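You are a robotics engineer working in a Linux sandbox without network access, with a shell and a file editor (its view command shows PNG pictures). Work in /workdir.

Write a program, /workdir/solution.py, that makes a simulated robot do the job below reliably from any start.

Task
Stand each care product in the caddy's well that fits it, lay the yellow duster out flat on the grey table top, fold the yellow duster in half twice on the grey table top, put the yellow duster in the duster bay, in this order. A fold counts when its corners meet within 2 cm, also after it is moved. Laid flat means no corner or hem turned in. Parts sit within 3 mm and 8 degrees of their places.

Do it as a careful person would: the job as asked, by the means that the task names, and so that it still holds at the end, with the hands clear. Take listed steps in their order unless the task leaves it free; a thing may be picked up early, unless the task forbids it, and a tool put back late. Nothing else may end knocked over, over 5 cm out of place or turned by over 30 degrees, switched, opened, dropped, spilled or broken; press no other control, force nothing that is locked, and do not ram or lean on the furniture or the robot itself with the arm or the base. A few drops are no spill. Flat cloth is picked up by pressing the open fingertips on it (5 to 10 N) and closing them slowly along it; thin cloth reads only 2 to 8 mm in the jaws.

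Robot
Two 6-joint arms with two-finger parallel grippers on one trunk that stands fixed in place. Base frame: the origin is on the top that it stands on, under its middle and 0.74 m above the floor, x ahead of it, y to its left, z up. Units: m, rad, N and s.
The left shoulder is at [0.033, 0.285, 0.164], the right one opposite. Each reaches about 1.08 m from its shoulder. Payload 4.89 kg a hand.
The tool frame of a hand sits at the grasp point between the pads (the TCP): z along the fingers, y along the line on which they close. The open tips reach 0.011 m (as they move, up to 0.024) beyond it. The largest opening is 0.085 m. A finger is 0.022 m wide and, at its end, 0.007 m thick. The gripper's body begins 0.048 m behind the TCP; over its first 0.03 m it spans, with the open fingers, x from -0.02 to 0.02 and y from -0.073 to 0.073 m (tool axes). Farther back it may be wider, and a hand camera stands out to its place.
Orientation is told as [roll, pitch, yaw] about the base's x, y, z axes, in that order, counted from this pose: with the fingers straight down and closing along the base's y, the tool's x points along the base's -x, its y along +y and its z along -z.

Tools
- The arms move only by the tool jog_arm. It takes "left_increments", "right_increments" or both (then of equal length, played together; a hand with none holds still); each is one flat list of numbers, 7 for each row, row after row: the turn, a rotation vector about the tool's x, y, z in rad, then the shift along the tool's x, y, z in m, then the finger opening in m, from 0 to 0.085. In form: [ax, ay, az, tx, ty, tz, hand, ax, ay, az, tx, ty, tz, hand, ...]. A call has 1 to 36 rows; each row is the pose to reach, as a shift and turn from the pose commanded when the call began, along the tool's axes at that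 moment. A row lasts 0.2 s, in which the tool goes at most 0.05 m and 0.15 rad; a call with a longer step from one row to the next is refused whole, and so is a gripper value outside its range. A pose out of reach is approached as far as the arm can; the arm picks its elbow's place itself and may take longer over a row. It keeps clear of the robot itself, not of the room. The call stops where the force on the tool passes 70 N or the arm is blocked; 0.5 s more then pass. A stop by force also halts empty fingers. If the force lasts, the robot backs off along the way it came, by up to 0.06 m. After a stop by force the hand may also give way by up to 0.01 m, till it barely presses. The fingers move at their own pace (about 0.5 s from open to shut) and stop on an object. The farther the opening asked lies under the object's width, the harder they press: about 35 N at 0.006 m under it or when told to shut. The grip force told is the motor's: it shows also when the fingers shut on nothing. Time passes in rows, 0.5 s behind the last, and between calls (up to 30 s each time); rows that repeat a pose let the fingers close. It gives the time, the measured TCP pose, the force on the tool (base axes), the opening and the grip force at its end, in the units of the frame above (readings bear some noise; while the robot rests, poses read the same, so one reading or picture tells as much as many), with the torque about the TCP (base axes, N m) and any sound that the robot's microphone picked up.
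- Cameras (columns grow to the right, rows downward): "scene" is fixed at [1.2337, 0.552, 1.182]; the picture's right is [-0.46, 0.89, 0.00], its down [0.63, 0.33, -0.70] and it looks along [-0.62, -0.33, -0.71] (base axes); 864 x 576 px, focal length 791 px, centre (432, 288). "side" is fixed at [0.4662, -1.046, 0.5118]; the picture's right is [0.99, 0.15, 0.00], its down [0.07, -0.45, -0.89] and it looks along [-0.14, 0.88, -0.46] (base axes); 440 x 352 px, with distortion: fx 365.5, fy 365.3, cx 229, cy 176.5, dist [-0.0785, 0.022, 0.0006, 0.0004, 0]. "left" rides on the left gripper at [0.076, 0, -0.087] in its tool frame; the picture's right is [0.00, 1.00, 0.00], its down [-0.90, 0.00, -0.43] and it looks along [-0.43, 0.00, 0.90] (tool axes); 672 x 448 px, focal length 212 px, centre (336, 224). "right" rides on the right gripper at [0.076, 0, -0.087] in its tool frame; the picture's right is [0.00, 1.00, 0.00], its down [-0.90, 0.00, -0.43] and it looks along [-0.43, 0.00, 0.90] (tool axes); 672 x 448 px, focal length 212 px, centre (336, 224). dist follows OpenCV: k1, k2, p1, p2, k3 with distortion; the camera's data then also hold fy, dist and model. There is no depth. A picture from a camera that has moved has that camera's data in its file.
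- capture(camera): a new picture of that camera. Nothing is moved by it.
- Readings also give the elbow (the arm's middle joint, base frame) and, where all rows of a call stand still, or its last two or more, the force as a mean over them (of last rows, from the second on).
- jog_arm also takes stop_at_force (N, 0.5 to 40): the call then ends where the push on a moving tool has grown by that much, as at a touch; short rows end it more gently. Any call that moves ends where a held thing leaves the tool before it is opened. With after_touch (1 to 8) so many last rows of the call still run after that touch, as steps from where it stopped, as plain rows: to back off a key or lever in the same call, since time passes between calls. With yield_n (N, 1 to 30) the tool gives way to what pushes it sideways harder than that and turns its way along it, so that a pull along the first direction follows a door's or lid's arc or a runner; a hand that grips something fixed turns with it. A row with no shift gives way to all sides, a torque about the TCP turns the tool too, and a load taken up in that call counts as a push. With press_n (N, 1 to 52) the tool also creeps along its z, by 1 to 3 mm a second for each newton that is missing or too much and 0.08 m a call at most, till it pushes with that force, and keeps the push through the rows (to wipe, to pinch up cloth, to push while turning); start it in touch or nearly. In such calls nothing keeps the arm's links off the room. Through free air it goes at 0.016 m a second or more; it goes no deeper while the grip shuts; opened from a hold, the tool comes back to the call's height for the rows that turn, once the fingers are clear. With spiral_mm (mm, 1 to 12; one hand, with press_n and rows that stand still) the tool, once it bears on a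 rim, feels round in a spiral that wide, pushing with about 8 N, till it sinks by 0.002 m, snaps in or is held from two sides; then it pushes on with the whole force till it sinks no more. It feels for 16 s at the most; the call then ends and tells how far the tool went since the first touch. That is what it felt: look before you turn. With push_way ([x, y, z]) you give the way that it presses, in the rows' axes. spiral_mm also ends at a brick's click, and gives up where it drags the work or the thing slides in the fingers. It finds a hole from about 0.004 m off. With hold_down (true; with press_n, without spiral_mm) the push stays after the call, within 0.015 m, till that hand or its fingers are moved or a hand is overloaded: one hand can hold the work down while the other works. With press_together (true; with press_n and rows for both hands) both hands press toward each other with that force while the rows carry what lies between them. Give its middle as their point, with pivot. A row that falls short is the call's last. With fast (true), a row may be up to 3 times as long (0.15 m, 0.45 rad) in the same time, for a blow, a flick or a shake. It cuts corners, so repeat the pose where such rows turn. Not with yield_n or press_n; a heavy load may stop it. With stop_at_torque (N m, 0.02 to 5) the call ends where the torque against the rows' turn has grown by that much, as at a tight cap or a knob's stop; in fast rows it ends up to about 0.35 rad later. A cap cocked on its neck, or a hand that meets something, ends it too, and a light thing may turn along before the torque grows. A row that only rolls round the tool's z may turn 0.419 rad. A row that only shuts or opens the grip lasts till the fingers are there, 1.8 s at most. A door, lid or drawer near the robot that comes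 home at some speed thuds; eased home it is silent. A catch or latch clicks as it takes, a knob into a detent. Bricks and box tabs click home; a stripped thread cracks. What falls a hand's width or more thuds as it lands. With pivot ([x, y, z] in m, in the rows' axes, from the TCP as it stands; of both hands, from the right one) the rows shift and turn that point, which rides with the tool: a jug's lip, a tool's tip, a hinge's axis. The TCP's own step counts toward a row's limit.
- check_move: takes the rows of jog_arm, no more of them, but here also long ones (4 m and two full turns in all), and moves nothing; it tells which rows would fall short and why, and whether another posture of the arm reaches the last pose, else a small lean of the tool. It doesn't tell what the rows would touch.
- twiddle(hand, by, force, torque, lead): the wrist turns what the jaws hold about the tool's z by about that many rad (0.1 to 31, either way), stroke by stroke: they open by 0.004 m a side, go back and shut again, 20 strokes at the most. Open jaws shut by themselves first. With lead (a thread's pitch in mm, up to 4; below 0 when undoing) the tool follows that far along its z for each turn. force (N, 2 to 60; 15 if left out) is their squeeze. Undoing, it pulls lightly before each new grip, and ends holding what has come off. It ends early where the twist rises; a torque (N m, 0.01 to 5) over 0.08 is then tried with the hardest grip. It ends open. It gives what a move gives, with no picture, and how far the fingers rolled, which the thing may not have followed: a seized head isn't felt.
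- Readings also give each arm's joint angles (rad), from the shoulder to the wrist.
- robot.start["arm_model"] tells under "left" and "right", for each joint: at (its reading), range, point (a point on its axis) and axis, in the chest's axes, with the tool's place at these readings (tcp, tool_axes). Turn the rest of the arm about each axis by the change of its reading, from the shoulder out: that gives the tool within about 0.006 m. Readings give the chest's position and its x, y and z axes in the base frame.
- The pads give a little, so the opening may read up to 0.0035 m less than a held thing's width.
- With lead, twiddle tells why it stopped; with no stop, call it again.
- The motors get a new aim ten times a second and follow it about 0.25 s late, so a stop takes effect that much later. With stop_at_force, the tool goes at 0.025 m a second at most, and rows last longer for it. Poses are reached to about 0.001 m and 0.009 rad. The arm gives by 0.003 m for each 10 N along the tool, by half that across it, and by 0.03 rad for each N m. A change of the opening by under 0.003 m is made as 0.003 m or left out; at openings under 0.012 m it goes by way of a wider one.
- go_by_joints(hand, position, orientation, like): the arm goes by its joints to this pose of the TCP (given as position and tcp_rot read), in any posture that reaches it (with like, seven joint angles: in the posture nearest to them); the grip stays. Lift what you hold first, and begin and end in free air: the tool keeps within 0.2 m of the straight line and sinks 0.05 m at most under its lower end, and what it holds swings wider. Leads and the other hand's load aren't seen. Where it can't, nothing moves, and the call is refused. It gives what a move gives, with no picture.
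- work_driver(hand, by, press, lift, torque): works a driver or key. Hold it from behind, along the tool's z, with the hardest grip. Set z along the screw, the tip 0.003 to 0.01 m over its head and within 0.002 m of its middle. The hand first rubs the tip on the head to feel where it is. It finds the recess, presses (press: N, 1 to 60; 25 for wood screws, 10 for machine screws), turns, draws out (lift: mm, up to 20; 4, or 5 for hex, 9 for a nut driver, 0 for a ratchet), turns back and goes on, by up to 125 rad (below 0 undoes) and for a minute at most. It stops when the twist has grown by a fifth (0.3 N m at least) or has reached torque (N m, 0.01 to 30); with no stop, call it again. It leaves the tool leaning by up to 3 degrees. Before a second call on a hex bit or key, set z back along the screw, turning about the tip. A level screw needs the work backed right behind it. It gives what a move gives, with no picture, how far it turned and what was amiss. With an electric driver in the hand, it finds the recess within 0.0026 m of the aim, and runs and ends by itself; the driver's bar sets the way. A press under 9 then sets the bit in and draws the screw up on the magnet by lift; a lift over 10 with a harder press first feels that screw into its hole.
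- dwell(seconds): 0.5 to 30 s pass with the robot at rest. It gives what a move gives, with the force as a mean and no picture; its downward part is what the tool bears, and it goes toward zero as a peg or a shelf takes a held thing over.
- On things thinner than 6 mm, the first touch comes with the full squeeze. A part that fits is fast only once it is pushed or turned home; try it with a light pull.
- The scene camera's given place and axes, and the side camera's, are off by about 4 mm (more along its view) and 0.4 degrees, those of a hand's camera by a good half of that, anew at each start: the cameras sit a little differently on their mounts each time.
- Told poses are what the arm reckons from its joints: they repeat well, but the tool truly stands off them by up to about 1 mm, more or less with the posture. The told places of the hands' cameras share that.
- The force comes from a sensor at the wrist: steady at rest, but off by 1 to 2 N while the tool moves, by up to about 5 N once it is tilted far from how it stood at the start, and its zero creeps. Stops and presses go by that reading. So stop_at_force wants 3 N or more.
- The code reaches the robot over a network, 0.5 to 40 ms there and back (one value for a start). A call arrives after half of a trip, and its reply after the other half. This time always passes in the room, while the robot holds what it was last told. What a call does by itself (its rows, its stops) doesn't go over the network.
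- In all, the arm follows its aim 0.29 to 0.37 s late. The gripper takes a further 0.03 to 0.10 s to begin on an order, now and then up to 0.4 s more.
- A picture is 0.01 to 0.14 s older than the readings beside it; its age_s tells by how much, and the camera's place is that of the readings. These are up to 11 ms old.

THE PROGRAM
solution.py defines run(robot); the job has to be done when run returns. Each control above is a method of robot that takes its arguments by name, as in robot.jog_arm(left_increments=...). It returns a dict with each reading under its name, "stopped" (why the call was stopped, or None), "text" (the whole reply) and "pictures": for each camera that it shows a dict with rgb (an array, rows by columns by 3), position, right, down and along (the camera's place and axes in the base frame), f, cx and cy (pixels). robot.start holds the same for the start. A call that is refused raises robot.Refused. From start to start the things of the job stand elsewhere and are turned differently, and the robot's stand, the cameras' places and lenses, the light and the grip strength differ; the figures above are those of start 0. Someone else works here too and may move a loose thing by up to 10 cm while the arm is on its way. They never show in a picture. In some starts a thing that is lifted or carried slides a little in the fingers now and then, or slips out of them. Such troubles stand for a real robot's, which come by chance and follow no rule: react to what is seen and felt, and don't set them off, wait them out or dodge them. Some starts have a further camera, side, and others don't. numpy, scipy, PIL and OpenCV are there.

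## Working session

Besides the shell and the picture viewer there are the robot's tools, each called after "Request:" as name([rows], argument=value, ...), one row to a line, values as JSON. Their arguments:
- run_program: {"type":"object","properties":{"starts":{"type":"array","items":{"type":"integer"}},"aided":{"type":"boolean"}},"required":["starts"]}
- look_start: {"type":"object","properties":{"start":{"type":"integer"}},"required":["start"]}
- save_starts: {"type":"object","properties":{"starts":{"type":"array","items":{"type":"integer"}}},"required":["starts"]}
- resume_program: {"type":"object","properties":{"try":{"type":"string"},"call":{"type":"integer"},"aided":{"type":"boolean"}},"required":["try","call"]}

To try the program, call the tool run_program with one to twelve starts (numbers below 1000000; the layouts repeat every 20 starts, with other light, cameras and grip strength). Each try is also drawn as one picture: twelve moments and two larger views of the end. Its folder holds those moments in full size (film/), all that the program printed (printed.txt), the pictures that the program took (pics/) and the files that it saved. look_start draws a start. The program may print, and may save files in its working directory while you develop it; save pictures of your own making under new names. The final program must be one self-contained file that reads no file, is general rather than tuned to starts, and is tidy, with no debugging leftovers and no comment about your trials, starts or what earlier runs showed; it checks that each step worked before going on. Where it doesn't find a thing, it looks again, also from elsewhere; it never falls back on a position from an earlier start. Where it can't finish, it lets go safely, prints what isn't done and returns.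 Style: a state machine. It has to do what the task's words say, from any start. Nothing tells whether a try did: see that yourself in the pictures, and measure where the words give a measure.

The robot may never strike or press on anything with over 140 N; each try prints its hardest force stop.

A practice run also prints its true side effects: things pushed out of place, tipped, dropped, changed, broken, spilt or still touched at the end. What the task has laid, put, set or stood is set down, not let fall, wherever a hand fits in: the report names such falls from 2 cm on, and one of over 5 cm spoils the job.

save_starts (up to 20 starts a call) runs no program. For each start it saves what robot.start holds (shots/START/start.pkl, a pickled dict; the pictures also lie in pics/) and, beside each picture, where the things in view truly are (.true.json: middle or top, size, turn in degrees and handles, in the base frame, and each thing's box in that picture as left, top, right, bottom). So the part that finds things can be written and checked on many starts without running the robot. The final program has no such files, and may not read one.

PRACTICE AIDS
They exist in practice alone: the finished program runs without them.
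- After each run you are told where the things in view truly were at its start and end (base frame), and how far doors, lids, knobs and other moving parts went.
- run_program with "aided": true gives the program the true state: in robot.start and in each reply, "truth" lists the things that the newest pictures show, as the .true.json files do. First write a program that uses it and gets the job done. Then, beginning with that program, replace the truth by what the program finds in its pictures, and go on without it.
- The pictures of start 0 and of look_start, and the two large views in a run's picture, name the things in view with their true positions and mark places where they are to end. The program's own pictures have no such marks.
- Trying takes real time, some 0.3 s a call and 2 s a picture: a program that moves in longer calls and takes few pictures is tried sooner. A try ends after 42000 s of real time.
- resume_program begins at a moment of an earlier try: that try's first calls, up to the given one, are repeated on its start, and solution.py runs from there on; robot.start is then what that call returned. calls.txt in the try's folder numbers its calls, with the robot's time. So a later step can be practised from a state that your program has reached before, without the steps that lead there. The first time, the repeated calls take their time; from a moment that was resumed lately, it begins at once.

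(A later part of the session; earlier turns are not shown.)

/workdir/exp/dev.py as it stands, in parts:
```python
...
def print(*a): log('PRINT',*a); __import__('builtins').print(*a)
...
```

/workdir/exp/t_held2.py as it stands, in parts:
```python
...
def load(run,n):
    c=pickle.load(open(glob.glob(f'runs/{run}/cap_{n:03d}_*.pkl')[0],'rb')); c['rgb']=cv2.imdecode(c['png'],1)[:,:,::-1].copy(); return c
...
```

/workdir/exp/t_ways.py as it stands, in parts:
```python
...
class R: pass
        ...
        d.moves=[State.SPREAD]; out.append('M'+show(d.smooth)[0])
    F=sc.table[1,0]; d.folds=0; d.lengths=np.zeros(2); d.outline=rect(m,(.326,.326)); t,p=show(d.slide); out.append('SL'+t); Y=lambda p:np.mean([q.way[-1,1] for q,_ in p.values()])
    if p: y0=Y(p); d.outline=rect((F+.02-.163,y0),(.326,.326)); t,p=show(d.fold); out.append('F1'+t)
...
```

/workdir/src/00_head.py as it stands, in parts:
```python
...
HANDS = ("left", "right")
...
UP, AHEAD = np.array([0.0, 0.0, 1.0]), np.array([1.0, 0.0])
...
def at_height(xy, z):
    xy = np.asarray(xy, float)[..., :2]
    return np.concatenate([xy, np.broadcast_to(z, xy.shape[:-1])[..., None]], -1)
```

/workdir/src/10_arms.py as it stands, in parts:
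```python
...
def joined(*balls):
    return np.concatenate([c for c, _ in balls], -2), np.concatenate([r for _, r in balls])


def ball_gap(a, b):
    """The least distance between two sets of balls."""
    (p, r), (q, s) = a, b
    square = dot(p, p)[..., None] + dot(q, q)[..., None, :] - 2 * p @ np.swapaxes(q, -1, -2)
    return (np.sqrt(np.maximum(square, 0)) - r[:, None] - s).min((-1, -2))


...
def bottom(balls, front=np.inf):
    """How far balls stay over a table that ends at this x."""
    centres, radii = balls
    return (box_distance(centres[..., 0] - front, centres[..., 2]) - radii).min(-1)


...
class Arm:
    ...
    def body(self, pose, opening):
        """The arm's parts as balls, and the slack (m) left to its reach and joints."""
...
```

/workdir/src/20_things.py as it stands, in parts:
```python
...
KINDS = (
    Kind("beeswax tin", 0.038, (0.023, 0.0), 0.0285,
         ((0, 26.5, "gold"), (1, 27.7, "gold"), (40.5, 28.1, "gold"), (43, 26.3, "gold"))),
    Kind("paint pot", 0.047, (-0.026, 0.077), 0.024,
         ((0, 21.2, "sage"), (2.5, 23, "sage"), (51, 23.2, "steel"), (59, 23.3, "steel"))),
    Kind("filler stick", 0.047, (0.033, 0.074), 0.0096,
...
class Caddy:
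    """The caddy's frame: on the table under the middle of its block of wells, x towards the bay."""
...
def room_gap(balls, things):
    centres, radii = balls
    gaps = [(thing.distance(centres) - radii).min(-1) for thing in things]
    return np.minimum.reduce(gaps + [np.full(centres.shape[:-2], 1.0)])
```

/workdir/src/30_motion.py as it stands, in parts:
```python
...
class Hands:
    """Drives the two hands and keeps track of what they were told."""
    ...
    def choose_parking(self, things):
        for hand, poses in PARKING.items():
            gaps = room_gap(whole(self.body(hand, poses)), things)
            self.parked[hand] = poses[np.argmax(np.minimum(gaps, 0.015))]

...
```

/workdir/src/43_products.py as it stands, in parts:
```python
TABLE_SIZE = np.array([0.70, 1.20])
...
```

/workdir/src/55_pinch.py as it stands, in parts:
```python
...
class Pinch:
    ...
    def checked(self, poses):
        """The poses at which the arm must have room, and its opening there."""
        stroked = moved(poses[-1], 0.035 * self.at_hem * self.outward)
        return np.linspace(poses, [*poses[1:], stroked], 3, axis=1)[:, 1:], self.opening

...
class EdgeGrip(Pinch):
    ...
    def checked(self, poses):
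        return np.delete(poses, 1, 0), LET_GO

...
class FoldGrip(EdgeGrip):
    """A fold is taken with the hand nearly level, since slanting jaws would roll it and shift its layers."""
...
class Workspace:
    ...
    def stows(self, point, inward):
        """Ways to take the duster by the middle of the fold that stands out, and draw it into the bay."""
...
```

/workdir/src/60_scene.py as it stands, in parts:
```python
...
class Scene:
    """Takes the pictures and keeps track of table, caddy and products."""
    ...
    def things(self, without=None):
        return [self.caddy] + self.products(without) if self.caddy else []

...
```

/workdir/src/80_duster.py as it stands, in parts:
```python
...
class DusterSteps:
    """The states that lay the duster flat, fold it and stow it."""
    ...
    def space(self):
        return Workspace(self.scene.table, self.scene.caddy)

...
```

```bash
cd /workdir && cat src/70_stock*
```

```text
# ---------------------------------------------------------------- the steps for the products

CADDY_VIEWS = make_pose([[0.48, 0.33, 0.30], [0.42, 0.45, 0.40], [0.42, 0.20, 0.40]], 0.0, 0.15)
TABLE_VIEWS = np.array([[0.52, -0.28, 0.26, 0.0, 0.1, 0], [0.36, -0.28, 0.26, 0.0, 0.45, 0], [0.42, -0.10, 0.26, 0.3, 0.3, 0]])
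SEARCH_POINTS = ((0.42, -0.15), (0.24, -0.42), (0.22, -0.15), (0.42, -0.42), (0.42, 0.15), (0.2, 0.12),
                 (0.42, 0.42), (0.24, 0.45), (0.08, -0.14), (0.08, 0.16), (0.16, -0.56))
ODD_RESTS = ((math.pi / 2, 0.012), (1.15, 0), (0.75, 0), (0.35, 0), (math.pi / 2, 0.028))
SQUEEZE, LIFT = 0.005, 0.08
WELL_DEPTH = BLOCK_TOP - WELL_FLOOR


class ProductSteps:
    """The states that bring the products into their wells."""

    def __init__(self, hands, scene):
        self.hands, self.scene = hands, scene
        self.transfer = self.grip = None
        self.tries = Counter()

    def survey(self):
        hands, scene = self.hands, self.scene
        hands.parked["right"] = PARKING["right"][-1]
        for view in CADDY_VIEWS:
            hands.arrange({"left": view, "right": TABLE_VIEWS[0]}, [], lowest=0.16)
            caddy, met = find_caddy([scene.see("left")])
            if met > 0.45:
                break
        else:
            raise Trouble("the caddy was not found")
        scene.caddy, pictures = caddy, [scene.see("right")]
        scene.calibrate("left")
        for view in TABLE_VIEWS[1:]:
            hands.arrange({"right": view}, scene.things())
            pictures.append(scene.see("right"))
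        scene.calibrate("right")
        for picture in pictures:
            picture.remount(scene.mounts["right"])
        scene.table = find_table(pictures)
        scene.find(pictures)
        return State.SEARCH

    def search(self):
        """Look for the missing products: where they were last seen, then all over the table, then from other sides."""
        scene, pictures = self.scene, []
        lost = [kind for kind in scene.missing if kind in scene.last_seen][:1]
        views = [(scene.last_seen[kind][:2], side, side == 2 and self.tries[kind, "touched"])
                 for kind in lost for side in range(3)]
        views += [(point, side, side) for side in range(2) for point in SEARCH_POINTS]
        for point, side, thorough in views:
            if not scene.missing:
                break
            try:
                pictures.append(scene.look_at(at_height(point, 0.0), 0.33, side))
            except Trouble:
                continue
            if norm(np.subtract(point, scene.caddy.origin[:2])) < 0.2:
                scene.refit_caddy(pictures[-1])
            scene.review(pictures[-1])
            scene.find(pictures[-2:])
            scene.find(pictures[-2:], math.pi / 2)
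            for tilt, rise in ODD_RESTS if thorough else ():
                scene.find(pictures[-3:], tilt, rise, slack=1.0)
        scene.given_up += scene.missing
        return State.CHOOSE

    def choose(self):
        """Plan the next transfer: into a well if that is possible, else to a free spot."""
        hands, scene = self.hands, self.scene
        if scene.missing:
            return State.SEARCH
        hands.choose_parking(scene.things())
        waiting = [scene.loose[kind] for kind in KINDS if kind in scene.loose and self.tries[kind] < 10]
        waiting.sort(key=lambda product: product.upright)
        if not waiting:
            return State.CHECK_WELLS
        for product in waiting:
            kind, things = product.kind, scene.things(product.kind)
            seat = scene.caddy.seat(kind)
            self.transfer = None
            if product.upright and self.leaves_room(seat, waiting):
                self.transfer = plan_transfer(hands, product, [seat], things)
            if not self.transfer and self.tries[kind, "moved"] < 3:
                self.transfer = (plan_transfer(hands, product, scene.free_spots(product), things)
                                 or plan_transfer(hands, product, self.handier_lies(product), things))
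            if self.transfer:
                self.tries[kind] += 1
                return State.PICK
        if hands.out_of_reach:
            hands.out_of_reach.clear()
            return State.CHOOSE
        return State.CHECK_WELLS

    def handier_lies(self, product):
        """Other ways for a fallen product to lie, from which it can be stood up."""
        spots = [] if product.upright else self.scene.free_spots(product, lying=True)[:3]
        for spot, yaw in itertools.product(spots, np.arange(4) * math.pi / 2):
            foot = at_height(spot.origin[:2] - product.kind.height / 2 * direction(yaw), product.origin[2])
            laid = replace(product, origin=foot, yaw=yaw)
            if plan_transfer(self.hands, laid, [spot], self.scene.things(product.kind)):
                yield laid

    def leaves_room(self, seat, waiting):
        """Whether the lower products can still be put in their wells once this one is in."""
        caddy = self.scene.caddy
        things = [caddy, seat, *map(caddy.seat, self.scene.seated)]
        lower = [caddy.seat(other.kind) for other in waiting if KINDS.index(other.kind) < KINDS.index(seat.kind)]
        return all(any(best_hold(self.hands, "left", other, lean, PLACE_PLAY, things) for lean in STANDING_LEANS[:3])
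                   for other in lower)

    def locate(self, product, pictures):
        """Fit the product to be picked to the newest pictures; None if it is not there."""
        scene = self.scene
        score, fitted = rated(pictures, product, scene.products(product.kind), slack=float(not product.upright))
        if score < DOUBTFUL + 0.03:
            scene.forget(product.kind)
            scene.mistaken.append(product)
            return None
        scene.note(fitted)
        return fitted

    def pick(self):
        hands, scene, transfer = self.hands, self.scene, self.transfer
        hand, product, kind = transfer.hand, transfer.product, transfer.product.kind
        opening = roomy_opening(hands, hand, transfer.pick, kind, scene.things(kind))
        hover = moved(transfer.pick, (0, 0, hover_rise(product)))
        hands.arrange({hand: hover}, scene.things(), {hand: opening})

        earlier = [] if product.upright else list(scene.recent)[-2:]
        picture = scene.see(hand)
        scene.review(picture)
        fitted = self.locate(product, earlier + [picture])
        if scene.missing:
            scene.find([picture])
            return State.CHOOSE
        pose = self.regripped(hand, fitted, transfer.pick)
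        column = np.linspace(pose, hover, 4)
        if norm(fitted.middle - product.middle) > 0.008 or hands.gap(hand, column, opening, scene.things(kind)).min() < -0.002:
            return State.CHOOSE

        self.tries[kind, "touched"] += 1
        if hands.move({hand: [moved(pose, z=hover[2] - 0.02), pose]}, stop_at_force=6):
            if hands.pose(hand)[2] > pose[2] + 0.004:
                scene.forget(kind)
                raise Trouble(f"the hand met something on its way to the {kind.name}")
        fitted = self.locate(fitted, [scene.see(hand)] + ([] if product.upright else [picture]))
        if not fitted:
            raise Trouble(f"the {kind.name} is not between the fingers")
        error = self.regripped(hand, fitted, pose) - hands.pose(hand)
        if product.upright and (norm(error[:2]) > 0.002 or abs(error[3]) > 0.04):
            hands.go({hand: hands.aim[hand] + error * (1, 1, 0, 1, 0, 0)})

        hands.grip({hand: kind.width - SQUEEZE})
        self.grip = Grip.of(fitted, hands.pose(hand))
        self.grip.foot[1] = 0.0
        scene.forget(kind)
        hands.load[hand] = self.grip.balls
        if not self.holding():
            raise Trouble(f"the {kind.name} was not gripped")
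        return State.CARRY

    def regripped(self, hand, product, pose):
        """The planned grip, moved to where the product turned out to be."""
        yaw = pose[3]
        if product.kind.square or not product.upright:
            yaw += wrap(product.yaw - yaw, math.pi / 2 if product.upright else math.pi)
        return grip_pose(product, yaw, self.transfer.lean)

    def holding(self):
        return self.grip is not None and -0.0045 < self.hands.width(self.transfer.hand) - self.grip.kind.width < 0.004

    def go_holding(self, path):
        self.hands.go({self.transfer.hand: path})
        if not self.holding():
            raise Trouble(f"the {self.grip.kind.name} has slipped")

    def carry(self):
        hands, scene, transfer = self.hands, self.scene, self.transfer
        hand, goal = transfer.hand, transfer.goal
        for_well = goal.upright and goal.origin[2] > 0
        lifted = moved(hands.aim[hand], (0, 0, LIFT + (0.0 if transfer.product.upright else 0.04)))
        over = moved(transfer.place, LIFT * UP)
        if goal.upright:
            over = self.grip.pose(at_height(goal.origin, 0.125 if for_well else LIFT), transfer.place[3])
        if self.grip.product(hands.aim[hand]).origin[2] < 0.07:
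            self.go_holding(lifted)
        way = hands.route(hand, over, scene.things(), lowest=min(hands.aim[hand][2], over[2]))
        if way is None:
            hands.out_of_reach.append((hand, over))
            raise Trouble(f"no clear way for the {goal.kind.name}")
        self.go_holding(way)
        return State.INSERT if for_well else State.SET_DOWN

    def measure_grip(self):
        """See how the product sits in the fingers now; gives the picture and the product."""
        hand = self.transfer.hand
        picture, pose = self.scene.see(hand), self.hands.pose(hand)
        met, product = fit_held(picture, self.grip.product(pose), self.scene.products())
        if met > 0.5:
            self.grip = Grip.of(product, pose)
        return picture, self.grip.product(pose)

    def aim_at(self, foot, yaw):
        """The aim that brings the held product upright onto this point, as the hand now reads."""
        hand = self.transfer.hand
        return self.hands.aim[hand] + self.grip.pose(foot, yaw) - self.hands.pose(hand)

    def insert(self):
        hands, scene, transfer = self.hands, self.scene, self.transfer
        hand, kind, yaw = transfer.hand, self.grip.kind, transfer.place[3]
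        picture, held = self.measure_grip()
        scene.refit_caddy(picture, [held])
        if norm(scene.caddy.seat(kind).origin - transfer.goal.origin) > 0.006:
            return self.redirect([scene.caddy.seat(kind)])
        for attempt in range(3):
            self.go_holding(self.aim_at(at_height(scene.caddy.seat(kind).origin, BLOCK_TOP + 0.028), yaw))
            picture, held = self.measure_grip()
            if not scene.refit_caddy(picture, [held]):
                raise Trouble("the wells do not show")
            if kind.square:
                yaw += wrap(scene.caddy.yaw - yaw, math.pi / 2)
            home = self.aim_at(scene.caddy.seat(kind).origin, yaw)
            if self.lower_into_well(home):
                return self.let_go()
        raise Trouble(f"the {kind.name} does not go into its well")

    def lower_into_well(self, home):
        """Lower the product until it bears on something, feel for the well if that is the rim."""
        hands, hand = self.hands, self.transfer.hand
        down = (-UP @ tool_axes(home)).tolist()

        def height():
            if not self.holding():
                raise Trouble(f"the {self.grip.kind.name} has slipped")
            return hands.pose(hand)[2] - home[2]

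        self.go_holding(moved(home, (0, 0, WELL_DEPTH + 0.014)))
        hands.move({hand: moved(home, (0, 0, -0.008))}, stop_at_force=8)
        if height() > 0.011:
            hands.play({hand: [hands.aim[hand]] * 2}, press_n=8, spiral_mm=3, push_way=down)
        if 0.005 < height() < 0.017:
            hands.play({hand: [hands.aim[hand]] * 5}, press_n=14, push_way=down)
        return height() < 0.012

    def set_down(self):
        hands, hand, goal = self.hands, self.transfer.hand, self.transfer.goal
        self.tries[goal.kind, "moved"] += 1
        home = self.transfer.place
        if goal.upright:
            self.measure_grip()
            home = self.aim_at(goal.origin, home[3])
        self.go_holding(moved(home, (0, 0, 0.02)))
        hands.move({hand: moved(home, (0, 0, -0.012))}, stop_at_force=5)
        return self.let_go()

    def let_go(self):
        """Open the hand, draw it up, and see that the product stands where it was put."""
        hands, scene, hand, kind = self.hands, self.scene, self.transfer.hand, self.grip.kind
        product = self.grip.product(hands.pose(hand))
        in_well = scene.caddy.footprint(product.origin) < 0
        hands.grip({hand: min(OPEN, kind.width + PLACE_PLAY)})
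        self.grip = hands.load[hand] = None
        stood = scene.caddy.seat(kind) if in_well else Product(kind, at_height(product.origin, 0.0), product.yaw)
        scene.note(stood if self.transfer.goal.upright else self.transfer.goal)
        hands.go({hand: moved(hands.aim[hand], (0, 0, 0.11))})
        picture = scene.see(hand)
        if in_well:
            scene.refit_caddy(picture)
        scene.review(picture)
        return State.CHOOSE

    def redirect(self, goals):
        """Give the held product another goal, the first of these that can be reached."""
        for goal in goals:
            place = best_hold(self.hands, self.transfer.hand, goal, self.grip.lean, PLACE_PLAY, self.scene.things())
            if place:
                self.transfer = replace(self.transfer, goal=goal, place=place[1])
                return State.CARRY
        raise Trouble(f"no place for the {self.grip.kind.name}")

    def recover(self):
        """After trouble: stand a product that is still held on the table, or look for one that fell."""
        hands, scene = self.hands, self.scene
        if self.holding():
            held = self.grip.product(hands.pose(self.transfer.hand))
            return self.redirect(scene.free_spots(held) + [self.transfer.product])
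        if self.grip:
            scene.last_seen[self.grip.kind] = hands.pose(self.transfer.hand)[:3]
            self.release_crooked(self.transfer.hand)
        self.grip, hands.load = None, dict.fromkeys(HANDS)
        hands.rise(0.17)
        scene.recent = deque(list(scene.recent)[-4:], maxlen=8)
        return State.CHOOSE if scene.table is not None else State.SURVEY

    def release_crooked(self, hand):
        """Set down and let go what sits in the fingers in some unplanned way."""
        hands = self.hands
        if hands.width(hand) > hands.opening[hand] + 0.002 and hands.reading[f"{hand}_gripper_force"] > 5:
            hands.move({hand: moved(hands.aim[hand], z=0.01)}, stop_at_force=5)
            hands.grip({hand: min(OPEN, hands.width(hand) + 0.02)})

    def check_wells(self):
        """Look at the caddy aslant and see that each product stands in its well."""
        scene = self.scene
        self.tries["check"] += 1
        picture = scene.look_at(scene.caddy.to_base(0.05 * UP), 0.27, self.tries["check"])
        scene.refit_caddy(picture)
        scene.review(picture)
        return State.SEARCH if scene.missing and self.tries["check"] < 4 else State.INSPECT
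```

```bash
cd /workdir && sed -i 's/F=sc.table\[1,0\]; d.folds=0;/F=H.table_front=sc.table[1,0]; d.folds=0;/' exp/t_ways.py && time python3 exp/t_ways.py 2>&1 | cut -c1-330
```

```text
0 [0.38 0.  ] SLrl[0,0|0.58,0.00 t0.0 b0.0] F1rl[0.1,-0.1|0.31,0.00 t0.0 b-0.5] SLlr[0,0|0.46,-0.01 t-1.6 b0.0] F2rl[0.22,-0.22|0.31,-0.02 t0.0 b-0.5] SLr[0|0.58,0.02 t0.0 b0.0] STNONE(0s) Nl[0|0 Nl[0|0 Nl[0|0 Nl[0|0
1 [ 0.38 -0.05] SLrl[0,0|0.58,-0.03 t0.0 b0.0] F1rl[0.1,-0.1|0.31,-0.03 t0.0 b-0.3] SLlr[0,0|0.46,-0.01 t-1.6 b0.0] F2rl[0.22,-0.22|0.31,-0.02 t0.0 b-0.5] SLr[0|0.58,0.02 t0.0 b0.0] STNONE(0s) Nl[0|0 Nl[0|0 Nl[0|0 Nl[0|0
2 [0.38 0.  ] SLrl[0,0|0.58,0.00 t0.0 b0.0] F1rl[0.1,-0.1|0.31,0.00 t0.0 b-0.5] SLlr[0,0|0.46,-0.01 t-1.6 b0.0] F2rl[0.22,-0.22|0.31,-0.02 t0.0 b-0.5] SLr[0|0.58,0.02 t0.0 b0.0] STNONE(0s) Nl[0|0 Nl[0|0 Nl[0|0 Nl[0|0
3 [0.38 0.  ] SLrl[0,0|0.58,0.00 t0.0 b0.0] F1rl[0.1,-0.1|0.31,0.00 t0.0 b-0.5] SLlr[0,0|0.46,-0.01 t-1.6 b0.0] F2rl[0.22,-0.22|0.31,-0.02 t0.0 b-0.5] SLr[0|0.58,0.02 t0.0 b0.0] STNONE(0s) Nl[0|0 Nl[0|0 Nl[0|0 Nl[0|0
4 [0.38 0.  ] SLrl[0,0|0.58,0.00 t0.0 b0.0] F1rl[0.1,-0.1|0.31,0.00 t0.0 b-0.5] SLlr[0,0|0.46,-0.01 t-1.6 b0.0] F2rl[0.22,-0.22|0.31,-0.02 t0.0 b-0.5] SLr[0|0.58,0.02 t0.0 b0.0] STNONE(0s) Nl[0|0 Nl[0|0 Nl[0|0 Nl[0|0
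5 [ 0.38 -0.05] SLrl[0,0|0.58,-0.03 t0.0 b0.0] F1rl[0.1,-0.1|0.31,-0.03 t0.0 b-0.3] SLlr[0,0|0.46,-0.01 t-1.6 b0.0] F2rl[0.22,-0.22|0.31,-0.02 t0.0 b-0.5] SLr[0|0.58,0.02 t0.0 b0.0] STNONE(0s) Nl[0|0 Nl[0|0 Nl[0|0 Nl[0|0
6 [ 0.38 -0.1 ] SLrl[0,0|0.58,-0.08 t0.0 b0.0] F1rl[0.1,-0.1|0.31,-0.08 t0.0 b-0.1] SLlr[0,0|0.46,-0.03 t-1.6 b0.0] F2rl[0.34,-0.34|0.31,-0.03 t0.0 b-0.5] SLr[0|0.58,-0.03 t0.0 b0.0] STNONE(0s) Nl[0|0 Nl[0|0 Nl[0|0 Nl[0|0
7 [0.38 0.  ] SLrl[0,0|0.58,0.00 t0.0 b0.0] F1rl[0.1,-0.1|0.31,0.00 t0.0 b-0.5] SLlr[0,0|0.46,-0.01 t-1.6 b0.0] F2rl[0.22,-0.22|0.31,-0.02 t0.0 b-0.5] SLr[0|0.58,0.02 t0.0 b0.0] STNONE(0s) Nl[0|0 Nl[0|0 Nl[0|0 Nl[0|0
8 [0.38 0.  ] SLrl[0,0|0.58,0.00 t0.0 b0.0] F1rl[0.1,-0.1|0.31,0.00 t0.0 b-0.5] SLlr[0,0|0.46,-0.01 t-1.6 b0.0] F2rl[0.22,-0.22|0.31,-0.02 t0.0 b-0.5] SLr[0|0.58,0.02 t0.0 b0.0] STNONE(0s) Nl[0|0 Nl[0|0 Nl[0|0 Nl[0|0
9 [0.38 0.  ] SLrl[0,0|0.58,0.00 t0.0 b0.0] F1rl[0.1,-0.1|0.31,0.00 t0.0 b-0.5] SLlr[0,0|0.46,-0.01 t-1.6 b0.0] F2rl[0.22,-0.22|0.31,-0.02 t0.0 b-0.5] SLr[0|0.58,0.02 t0.0 b0.0] STNONE(0s) Nl[0|0 Nl[0|0 Nl[0|0 Nl[0|0
10 [0.38 0.  ] SLrl[0,0|0.58,0.00 t0.0 b0.0] F1rl[0.1,-0.1|0.31,0.00 t0.0 b-0.5] SLlr[0,0|0.46,-0.01 t-1.6 b0.0] F2rl[0.22,-0.22|0.31,-0.02 t0.0 b-0.5] SLr[0|0.58,0.02 t0.0 b0.0] STNONE(0s) Nl[0|0 Nl[0|0 Nl[0|0 Nl[0|0
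11 [ 0.33 -0.05] SLrl[0,0|0.53,-0.03 t0.0 b0.0] F1rl[0.1,-0.1|0.26,-0.03 t0.0 b-0.1] SLlr[0,0|0.41,-0.01 t-1.6 b0.0] F2rl[0.22,-0.22|0.26,-0.02 t0.0 b-0.5] SLr[0|0.54,0.02 t0.0 b0.0] STNONE(0s) Nl[0|0 Nl[0|0 Nl[0|0 Nl[0|0
12 [0.38 0.  ] SLrl[0,0|0.58,0.00 t0.0 b0.0] F1rl[0.1,-0.1|0.31,0.00 t0.0 b-0.5] SLlr[0,0|0.46,-0.01 t-1.6 b0.0] F2rl[0.22,-0.22|0.31,-0.02 t0.0 b-0.5] SLr[0|0.58,0.02 t0.0 b0.0] STNONE(0s) Nl[0|0 Nl[0|0 Nl[0|0 Nl[0|0
13 [0.38 0.  ] SLrl[0,0|0.58,0.00 t0.0 b0.0] F1rl[0.1,-0.1|0.31,0.00 t0.0 b-0.5] SLlr[0,0|0.46,-0.01 t-1.6 b0.0] F2rl[0.22,-0.22|0.31,-0.02 t0.0 b-0.5] SLr[0|0.58,0.02 t0.0 b0.0] STNONE(0s) Nl[0|0 Nl[0|0 Nl[0|0 Nl[0|0
14 [0.38 0.  ] SLrl[0,0|0.58,0.00 t0.0 b0.0] F1rl[0.1,-0.1|0.31,0.00 t0.0 b-0.5] SLlr[0,0|0.46,-0.01 t-1.6 b0.0] F2rl[0.22,-0.22|0.31,-0.02 t0.0 b-0.5] SLr[0|0.58,0.02 t0.0 b0.0] STNONE(0s) Nl[0|0 Nl[0|0 Nl[0|0 Nl[0|0
15 [0.38 0.  ] SLrl[0,0|0.58,0.00 t0.0 b0.0] F1rl[0.1,-0.1|0.31,0.00 t0.0 b-0.5] SLlr[0,0|0.46,-0.01 t-1.6 b0.0] F2rl[0.22,-0.22|0.31,-0.02 t0.0 b-0.5] SLr[0|0.58,0.02 t0.0 b0.0] STNONE(0s) Nl[0|0 Nl[0|0 Nl[0|0 Nl[0|0
16 [0.38 0.  ] SLrl[0,0|0.58,0.00 t0.0 b0.0] F1rl[0.1,-0.1|0.31,0.00 t0.0 b-0.5] SLlr[0,0|0.46,-0.01 t-1.6 b0.0] F2rl[0.22,-0.22|0.31,-0.02 t0.0 b-0.5] SLr[0|0.58,0.02 t0.0 b0.0] STNONE(0s) Nl[0|0 Nl[0|0 Nl[0|0 Nl[0|0
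17 [0.38 0.  ] SLrl[0,0|0.58,0.00 t0.0 b0.0] F1rl[0.1,-0.1|0.31,0.00 t0.0 b-0.5] SLlr[0,0|0.46,-0.01 t-1.6 b0.0] F2rl[0.22,-0.22|0.31,-0.02 t0.0 b-0.5] SLr[0|0.58,0.02 t0.0 b0.0] STNONE(0s) Nl[0|0 Nl[0|0 Nl[0|0 Nl[0|0
18 [0.38 0.  ] SLrl[0,0|0.58,0.00 t0.0 b0.0] F1rl[0.1,-0.1|0.31,0.00 t0.0 b-0.5] SLlr[0,0|0.46,-0.01 t-1.6 b0.0] F2rl[0.22,-0.22|0.31,-0.02 t0.0 b-0.5] SLr[0|0.58,0.02 t0.0 b0.0] STNONE(0s) Nl[0|0 Nl[0|0 Nl[0|0 Nl[0|0
19 [0.38 0.  ] SLrl[0,0|0.58,0.00 t0.0 b0.0] F1rl[0.1,-0.1|0.31,0.00 t0.0 b-0.5] SLlr[0,0|0.46,-0.01 t-1.6 b0.0] F2rl[0.22,-0.22|0.31,-0.02 t0.0 b-0.5] SLr[0|0.58,0.02 t0.0 b0.0] STNONE(0s) Nl[0|0 Nl[0|0 Nl[0|0 Nl[0|0
real	0m18.588s
user	0m18.094s
sys	0m0.466s
```

```bash
cd /workdir && cat > exp/t_st2.py <<'E'
import sys
src=open('/workdir/exp/t_ways.py').read().split("for k in map(int")[0]
exec(src)
k=int(sys.argv[1]); 
if len(sys.argv)>2: FoldGrip.BOW=float(sys.argv[2])
r=R(); r.start=pickle.load(open(f'/workdir/shots/{k}/start.pkl','rb')); H=Hands(r)
T={t['name']:t for f in glob.glob(f'/workdir/shots/{k}/**/*.true.json',recursive=True) for t in json.load(open(f))['things']}
top=np.array(T['grey table top']['top'][:2]) if 'grey table top' in T else np.array(T['oak caddy']['centre'][:2])-(.135,.33)
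sc=Scene(H); sc.table=np.array([top-TABLE_SIZE/2,top+TABLE_SIZE/2]); sc.caddy=Caddy(at_height(top+(0.03,0.33),0.),0.); sc.seated=list(KINDS); H.choose_parking(sc.things())
d=DusterSteps(H,sc); F=H.table_front=sc.table[1,0]
np.set_printoptions(linewidth=220,suppress=True)
for c,(p,) in list(d.space.stows(np.array([F+.03,.02]),-AHEAD))[:8]:
  for hand in HANDS:
    for fl in (0,1):
        poses=p.poses(H.arm[hand],fl); body=H.arm[hand].body(*p.checked(poses))
        hd=joined(body['fingers'],body['palm'])
        parts=dict(slack=body['slack']+.02,trunk=ball_gap(joined(hd,body['wrist']),body['trunk']),fore=ball_gap(hd,body['forearm']),fing=bottom(body['fingers'],F)+.04,palm=bottom(joined(body['palm'],body['wrist']),F)+.005,room=room_gap(hd,sc.things())+.026,links=room_gap(joined(body['wrist'],body['forearm']),sc.things())+.006)
        if min(v.min() for v in parts.values())>-0.01: print(p.lean,hand,fl,{n:(int(1000*(v.min()-.026)),int(v.argmin())) for n,v in parts.items()},poses[2].round(2))
E
python3 exp/t_st2.py 0; echo; python3 exp/t_st2.py 0 1.1
```

```text
-0.5 left 1 {'slack': (-17, 0), 'trunk': (-16, 14), 'fore': (55, 8), 'fing': (22, 1), 'palm': (35, 1), 'room': (-6, 17), 'links': (36, 10)} [ 0.63  0.03  0.01 -1.09 -0.13 -1.33]

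-0.5 left 1 {'slack': (-6, 14), 'trunk': (-16, 14), 'fore': (55, 8), 'fing': (24, 17), 'palm': (36, 1), 'room': (-6, 17), 'links': (36, 10)} [ 0.63  0.03  0.02 -1.12 -0.22 -1.15]
-0.35 left 1 {'slack': (-3, 0), 'trunk': (24, 13), 'fore': (58, 8), 'fing': (24, 17), 'palm': (43, 17), 'room': (0, 17), 'links': (60, 9)} [ 0.63  0.03  0.02 -1.26 -0.16 -1.12]
```

```bash
cd /workdir && ls exp | tr '\n' ' '; echo; for d in runs/083_* runs/084_*; do echo $d $(grep -E "PRINT (stow|fold|slide|nudge)|PRINT The" $d/log.txt | sed 's/.*PRINT//' | sort | uniq -c | tr '\n' ';') $(grep "FOLDED?" $d/log.txt | awk '{print $4":"$7}' | tr '\n' ' '); done; diff old/src_083/55_pinch.py old/src_084/55_pinch.py
```

```text
CAP base0.py c1.py c2.py cdev.py d62.py dev.py e1.py e2.py e3.py ed.py f1.py f2.py foldlog.py m1.py m2.py mk_states.py mock.py mock2.py mounts.pkl out.sh queue.txt res.py states_008.pkl story.py stow2.py t_arch.py t_arch2.py t_b18.py t_cadgeo.py t_cal.py t_cloth.py t_col.py t_edge.py t_edge2.py t_edge3.py t_elbow.py t_f1.py t_f2.py t_find.py t_fitpairs.py t_flat.py t_fo.py t_front.py t_gap.py t_held.py t_held2.py t_held3.py t_heldlog.py t_hue.py t_lean.py t_lying.py t_notch.py t_pairs.py t_plan.py t_ply.py t_policy.py t_prof.py t_review.py t_route.py t_short.py t_slides.py t_st.py t_st2.py t_stow.py t_table.py t_tip.py t_two.py t_ways.py t_x5.py v8.py x1.py x10.py x11.py x12.py x13.py x14.py x15.py x16.py x17.py x18.py x19.py x2.py x20.py x21.py x22.py x3.py x4.py x5.py x6.py x7.py x8.py x9.py xlib.py 
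runs/083_start22 1 The duster does not lie true, so it is opened again.; 0:0 0:0 0:0 0:0
runs/083_start23 1 fold: the fingers have met the table's edge; 0:0 0:0 1:7 1:7 2:11 2:11 2:15
runs/083_start24 0:0 1:12 1:13 2:16 2:16 2:13
runs/083_start26
runs/083_start27 0:0 1:12 1:14 2:10 2:11 2:12
runs/083_start28 1 The duster does not lie true, so it is opened again.; 0:0 0:0 0:0 0:0
runs/083_start29 1 The duster does not lie true, so it is opened again.; 0:0 0:0 0:0 0:0
runs/083_start30 1 The duster does not lie true, so it is opened again.; 0:0 0:0 0:0 0:0
runs/083_start31 1 The duster does not lie true, so it is opened again.; 0:0 0:0 0:0 0:0
runs/083_start33 0:0 1:13 1:11 2:14 2:14 2:11
runs/083_start36 1 The duster does not lie true, so it is opened again.; 3 slide: the duster cannot be reached; 1 stow: the fingers have met the table's edge; 0:0 1:8 1:9 2:17 2:16 2:16 2:33 2:33 2:33
runs/083_start38 1 stow: the duster has been moved; 0:0 1:8 1:8 2:11 2:11 2:11 2:19
runs/084_start40 1 The duster does not lie true, so it is opened again.; 0:0 1:2 1:6 2:9 2:10 2:84 0:0 1:5 1:10 2:13 2:14 2:27
runs/084_start41 2 The duster does not lie true, so it is opened again.; 0:0 1:8 1:8 2:12 2:12 2:28 0:0 1:4 1:5 2:15 2:16 2:30
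runs/084_start42 1 fold: stopped in row 11 (left hand): the held thing left the tool; the commanded pose is now the measured one; 0:0 1:6 1:6 1:6 2:12 2:12 2:22
runs/084_start45
runs/084_start46 1 The duster does not lie true, so it is opened again.; 0:0 1:10 1:21 2:9 2:9 2:42 0:0 1:18 1:19 2:21 2:22 2:27
runs/084_start48 0:0 1:6 1:6 2:8 2:8 2:28 2:28
runs/084_start49 1 The duster does not lie true, so it is opened again.; 0:0 1:7 1:6 2:11 2:12 2:26
runs/084_start50 2 The duster does not lie true, so it is opened again.; 4 stow: the duster was not pinched; 0:0 1:6 1:6 2:10 2:10 2:11 2:11 2:11 0:0 1:7 1:7 2:15 2:16 2:34
runs/084_start51 0:0 1:3 1:3 2:9 2:9 2:17
runs/084_start52 1 The duster does not lie true, so it is opened again.; 4 fold: the duster was not pinched; 0:0 0:0 0:0 0:0 0:0 1:12 1:11 2:11 2:12 2:28
runs/084_start54
runs/084_start55
8,9c8,9
< OVERHANG, EDGE_GAP, EDGE_BOW, LET_GO = 0.021, 0.005, 0.85, 0.018
< END_INSET, ARCH, END_LANDED, LAST_BOW = 0.022, 0.125, (0.009, 0.012), 0.45
---
> EDGE_GAP, EDGE_BOW, LET_GO = 0.005, 0.85, 0.018
> END_INSET, ARCH, LAST_BOW = 0.022, 0.125, 0.45
10a11,13
> 
> # By the number of folds that the duster has.
> OVERHANG, END_LANDED, END_CREEP = (0.021, 0.021, 0.031), (0.009, 0.012), (-0.001, 0.004)
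80c83
<     TRACK = np.array([(0, 0.078, 0.002, -0.046), (3, 0.052, 0.007, -0.023), (6, 0.021, 0.007, -0.007),
---
>     TRACK = np.array([(0, 0.078, 0.007, -0.046), (3, 0.052, 0.009, -0.023), (6, 0.021, 0.007, -0.007),
150c153
<     return inset(corners) + np.outer(lengths + 0.004 - norm(back), unit(back.sum(0)))
---
>     return inset(corners) + np.outer(lengths - norm(back), unit(back.sum(0)))
221a225
>         self.bay = caddy.to_base((*BAY_MIDDLE, 0))[:2]
264c268
<         start, end = middle_of(pinches), np.array([self.front + OVERHANG - spots[:, 0].mean(), y])
---
>         start, end = middle_of(pinches), np.array([self.front + OVERHANG[folds] - spots[:, 0].mean(), y])
269a274,279
>     def nudge(self, middle):
>         """The way to press open fingertips on a duster that lies partly on the bay's wall, and slide it in."""
>         shift = self.bay - middle
>         pinch = Pinch(middle + 0.02 * unit(shift), across(unit(shift)), SLIDE_SPAN, False)
>         return 0.0, with_way([pinch], [[*pinch.place + shift + 0.005 * unit(shift), 0, 0, 0]])
> 
278c288
<         goals = landings(holds, others, lengths)
---
>         goals = landings(holds, others, lengths + END_CREEP[folds])
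292c302
<         end = self.caddy.to_base((*BAY_MIDDLE, 0))[:2] + (SIDE / 4 + 0.006 - norm(point - hold)) * heading
---
>         end = self.bay + (SIDE / 4 + 0.008 - norm(point - hold)) * heading
```

```bash
cd /workdir && ls -lt exp | head -40; for f in exp/stow2.py exp/x22.py exp/xlib.py; do echo "=== $f"; cat $f; done; python3 exp/t_ply.py 084 | head -60
```

```text
total 1912
-rw-r--r-- 1 agent agent    1506 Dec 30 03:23 t_st2.py
-rw-r--r-- 1 agent agent    2629 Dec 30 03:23 t_ways.py
-rw-r--r-- 1 agent agent     910 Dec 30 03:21 t_front.py
-rw-r--r-- 1 agent agent    1080 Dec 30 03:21 t_flat.py
-rw-r--r-- 1 agent agent       4 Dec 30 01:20 CAP
-rw-r--r-- 1 agent agent    6477 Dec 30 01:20 dev.py
-rw-r--r-- 1 agent agent    1333 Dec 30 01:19 t_ply.py
-rw-r--r-- 1 agent agent     793 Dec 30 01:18 t_stow.py
-rw-r--r-- 1 agent agent    1874 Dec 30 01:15 t_table.py
-rw-r--r-- 1 agent agent       0 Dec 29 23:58 queue.txt
-rw-r--r-- 1 agent agent    1009 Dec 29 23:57 t_arch2.py
-rw-r--r-- 1 agent agent     364 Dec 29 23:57 x22.py
-rw-r--r-- 1 agent agent    1089 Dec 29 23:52 t_arch.py
-rw-r--r-- 1 agent agent    2708 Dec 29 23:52 t_tip.py
-rw-r--r-- 1 agent agent     628 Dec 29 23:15 mock2.py
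-rw-r--r-- 1 agent agent     997 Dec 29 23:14 t_f1.py
-rw-r--r-- 1 agent agent     953 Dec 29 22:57 t_st.py
-rw-r--r-- 1 agent agent    1473 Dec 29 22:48 x21.py
-rw-r--r-- 1 agent agent    2133 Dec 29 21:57 x20.py
-rw-r--r-- 1 agent agent    2674 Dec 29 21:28 mock.py
-rw-r--r-- 1 agent agent     231 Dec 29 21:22 out.sh
-rw-r--r-- 1 agent agent     811 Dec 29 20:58 t_edge3.py
-rw-r--r-- 1 agent agent     440 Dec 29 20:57 t_fo.py
-rw-r--r-- 1 agent agent     671 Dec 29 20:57 t_edge2.py
-rw-r--r-- 1 agent agent    1057 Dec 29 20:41 x19.py
-rw-r--r-- 1 agent agent     899 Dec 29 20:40 t_notch.py
-rw-r--r-- 1 agent agent    1669 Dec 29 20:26 t_b18.py
-rw-r--r-- 1 agent agent    1672 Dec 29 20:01 x18.py
-rw-r--r-- 1 agent agent    1041 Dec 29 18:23 story.py
-rw-r--r-- 1 agent agent     697 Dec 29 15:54 t_route.py
-rw-r--r-- 1 agent agent    2629 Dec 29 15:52 d62.py
-rw-r--r-- 1 agent agent    1340 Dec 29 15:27 x17.py
-rw-r--r-- 1 agent agent    1690 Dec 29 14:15 x16.py
-rw-r--r-- 1 agent agent     937 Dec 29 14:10 x15.py
-rw-r--r-- 1 agent agent    2078 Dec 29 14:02 x14.py
-rw-r--r-- 1 agent agent    2162 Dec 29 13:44 x13.py
-rw-r--r-- 1 agent agent    2290 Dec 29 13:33 x12.py
-rw-r--r-- 1 agent agent    2297 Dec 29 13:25 x11.py
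-rw-r--r-- 1 agent agent    1326 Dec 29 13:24 t_edge.py
=== exp/stow2.py
def stows2(self, point, inward):
    heading = self.caddy.axes[:2, 1]; line=across(inward)
    for (l1,l2),bow,dx in itertools.product(((.45,.45),(.3,.6),(.6,.3),(.6,.6)),BOWS,(0,.008)):
        P=[Pinch(point+STOW_DEPTH*inward+w*.058*line,inward,STOW_DEPTH+.008,lean=w*l) for w,l in ((1,l1),(-1,l2))]
        end = self.caddy.to_base((BAY_MIDDLE[0]+dx,0, 0))[:2] + (SIDE / 4 - .02) * heading
        way = trailing_way(middle_of(P), -inward, heading, end, WALL_TOP + 0.025, BAY_FLOOR + 0.003)
        way[:,3]=np.linspace(0,way[-1,3],len(way))
        way[:,4]=np.minimum(np.linspace(0,2,len(way)),1)*bow if bow<0 else np.r_[np.zeros(len(way)-2),bow/2,bow]
        yield 5*(.3-bow)+abs(l1-l2)+l1+l2+50*dx, with_way(P,way,.002)
BOWS=(.3,0,-.2,-.4)
=== exp/x22.py
def run(robot):
    global V
    V=variant(); globals().update({k:v for k,v in V.items() if k.isupper()})
    restore(robot,'062_start%d'%START,None,(0,0),np.array([.375,0.])); s=JOB.duster; s.moves=[State.SMOOTH]
    st=State.INSPECT
    for _ in range(V.get('steps',17)):
        if st in (State.HANG,State.FINISH): break
        st=JOB.step(st)
    side('end')
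=== exp/xlib.py
def variant():
    q=open('/workdir/exp/queue.txt').read().split('\n'); open('/workdir/exp/queue.txt','w').write('\n'.join(q[1:])); log('VARIANT',q[0]); return eval('dict(%s)'%q[0])
V={}
def both(tag):
    if V.get('pics'):
        for h in JOB.duster.plan: snap(h,tag)
def release_hem(s):
    hands, outward = s.hands, {hand: s.outward(hand) for hand in s.plan}; F=V.get('force',6.0)
    both('landed')
    hands.go({hand: moved(hands.aim[hand], (*-0.016 * outward[hand], -0.013)) for hand in outward}, 0.01)
    both('tucked')
    shares, common = np.array([0, 0, 0.25, 0.5, 0.75, 1]), np.mean(list(outward.values()), 0)
    hands.play({hand: [moved(hands.aim[hand], share * (0.016 * way + 0.006 * common)) for share in shares] for hand, way in outward.items()}, press_n=F)
    both('drawn')
    rows, openings = {}, {}
    for hand, way in outward.items():
        openings[hand] = np.clip(np.arange(-1, 11) / 8, 0, 1) * (s.plan[hand][0].opening + 0.002)
        rows[hand] = np.array([moved(hands.aim[hand], (*opening * .5*way, tip_length(opening) - TIP)) for opening in openings[hand]])
    hands.play(rows, openings, press_n=F)
    both('opened')
    V['pics']=max(V.get('pics',0)-1,0)
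    return s.withdraw()
DusterSteps.release_hem=release_hem
def smooth(s,a,b,depth=.004,pull=.05,apart=.008,force=5):
    D['state']='smooth'; log('STATE SMOOTH'); hands=s.hands; things=s.scene.things(); along=unit(b-a); body=across(along); pinches=[]
    for c,w in ((a,along),(b,-along)):
        line=c+.010*w+np.arange(-.02,.04,.001)[:,None]*body; p=line[np.argmax(s.outline.distance(line)<0)]+depth*body
        pinches.append(Pinch(p,body,0.0,False,way=np.array([[*(p-pull*body-apart*w),0,0,0]])))
    plan=best_plan(hands,[(0,pinches)],things)
    hands.arrange({h:q[0] for h,(_,q) in plan.items()},things,dict.fromkeys(plan,0.0)); s.plan=plan
    hands.go({h:moved(q[1],(0,0,.003)) for h,(_,q) in plan.items()})
    f=np.clip(np.arange(-2,7)/6,0,1)[:,None]
    hands.play({h:hands.aim[h]+f*(q[3]-q[2]) for h,(_,q) in plan.items()},press_n=force)
    s.expected=s.withdraw()+.16*body
def hem_towards(s,way):
    fr=s.outline.frame; n=np.roll(fr,-1,0); i=np.argmin(across(unit(n-fr))@way); return fr[i],n[i]
def look(s):
    D['state']='inspect'; log('STATE INSPECT'); s.outline=s.find(); s.expected=s.outline.middle; return s.lies_flat(s.outline)
084_start40 F1 g2 top-bottom [[-1, -1, 2], [1, 2, 1]] | F2 g9 side +1 [[-1, 0, 1], [-5, 0, 3], [3, 3, 5]] | BAY g84! side +1 [[0, 2, 3], [0, -1, 8], [52, 56, -26]] | F1 g5 top-bottom [[-2, -1, 4], [5, 0, 2]] | F2 g13 side -1 [[0, 5, 2], [-5, 3, 3], [5, 5, 11]] | BAY g27 side -1 [[-1, 3, 1], [-3, 2, 3], [22, -3, 12]]
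084_start41 F1 g8 top-bottom [[7, -2, 2], [-1, 0, 2]] | F2 g12 side -1 [[1, -1, 2], [-3, 7, 3], [6, -1, 3]] | BAY g28! side -1 [[-1, -1, 2], [17, 5, 3], [27, 0, 5]] | F1 g4 top-bottom [[3, -2, 2], [1, 2, 3]] | F2 g15 side -1 [[-1, 0, 2], [6, 3, 3], [9, 1, 12]] | BAY g30! side -1 [[-1, 0, 3], [23, 5, 3], [27, 5, 13]]
084_start42 F1 g6 top-bottom [[3, -2, 0], [3, -3, 4]] | F2 g12 side -1 [[3, 4, 5], [1, 8, 7], [8, 5, 7]] | BAY g22 side -1 [[12, -2, 5], [15, -3, 7], [21, -5, 6]]
084_start46 F1 g10 top-bottom [[3, 1, 2], [3, -2, 9]] | F2 g9 side +1 [[2, -3, 1], [5, -5, 3], [7, -4, 4]] | BAY g42! side +1 [[0, -1, 2], [14, 1, -3], [30, 27, -7]] | F1 g18 top-bottom [[-4, 2, 4], [11, -10, 11]] | F2 g21 side -1 [[10, 11, 11], [1, 7, 19], [6, 9, 18]] | BAY g27 side -1 [[24, 7, 10], [20, 4, 15], [21, 8, 15]]
084_start48 F1 g6 top-bottom [[0, 6, 0], [1, -3, 2]] | F2 g8 side +1 [[6, -1, 1], [0, -5, 2], [7, -3, 3]] | BAY g28 side +1 [[23, -2, -2], [20, -6, -1], [27, -6, 1]]
084_start49 F1 g7 top-bottom [[6, -3, 1], [-2, -2, 1]] | F2 g11 side -1 [[2, -2, 1], [-2, 8, 4], [4, 5, 4]] | BAY g26! side -1 [[1, 0, 4], [19, 12, 6], [23, 10, 6]]
084_start50 F1 g6 top-bottom [[6, 1, 0], [-1, -5, 1]] | F2 g10 side -1 [[3, -2, 1], [2, 8, 4], [5, 3, 4]] | F1 g7 top-bottom [[4, -1, 1], [5, -3, 3]] | F2 g15 side -1 [[2, 5, 2], [3, 7, 5], [10, 2, 11]] | BAY g34! side -1 [[0, 3, 2], [23, 1, 6], [33, -3, 9]]
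084_start51 F1 g3 top-bottom [[0, -2, 2], [1, 2, 1]] | F2 g9 side +1 [[-2, 1, 1], [-6, -3, 6], [-2, -2, 7]] | BAY g17 side +1 [[-1, -1, 1], [-1, -12, 9], [6, -11, 11]]
084_start52 F1 g12 top-bottom [[7, 6, 7], [3, -2, 2]] | F2 g11 side +1 [[2, -5, 2], [6, -4, 5], [8, -3, 7]] | BAY g28 side +1 [[18, -6, 2], [23, -4, 7], [26, -4, 9]]
```

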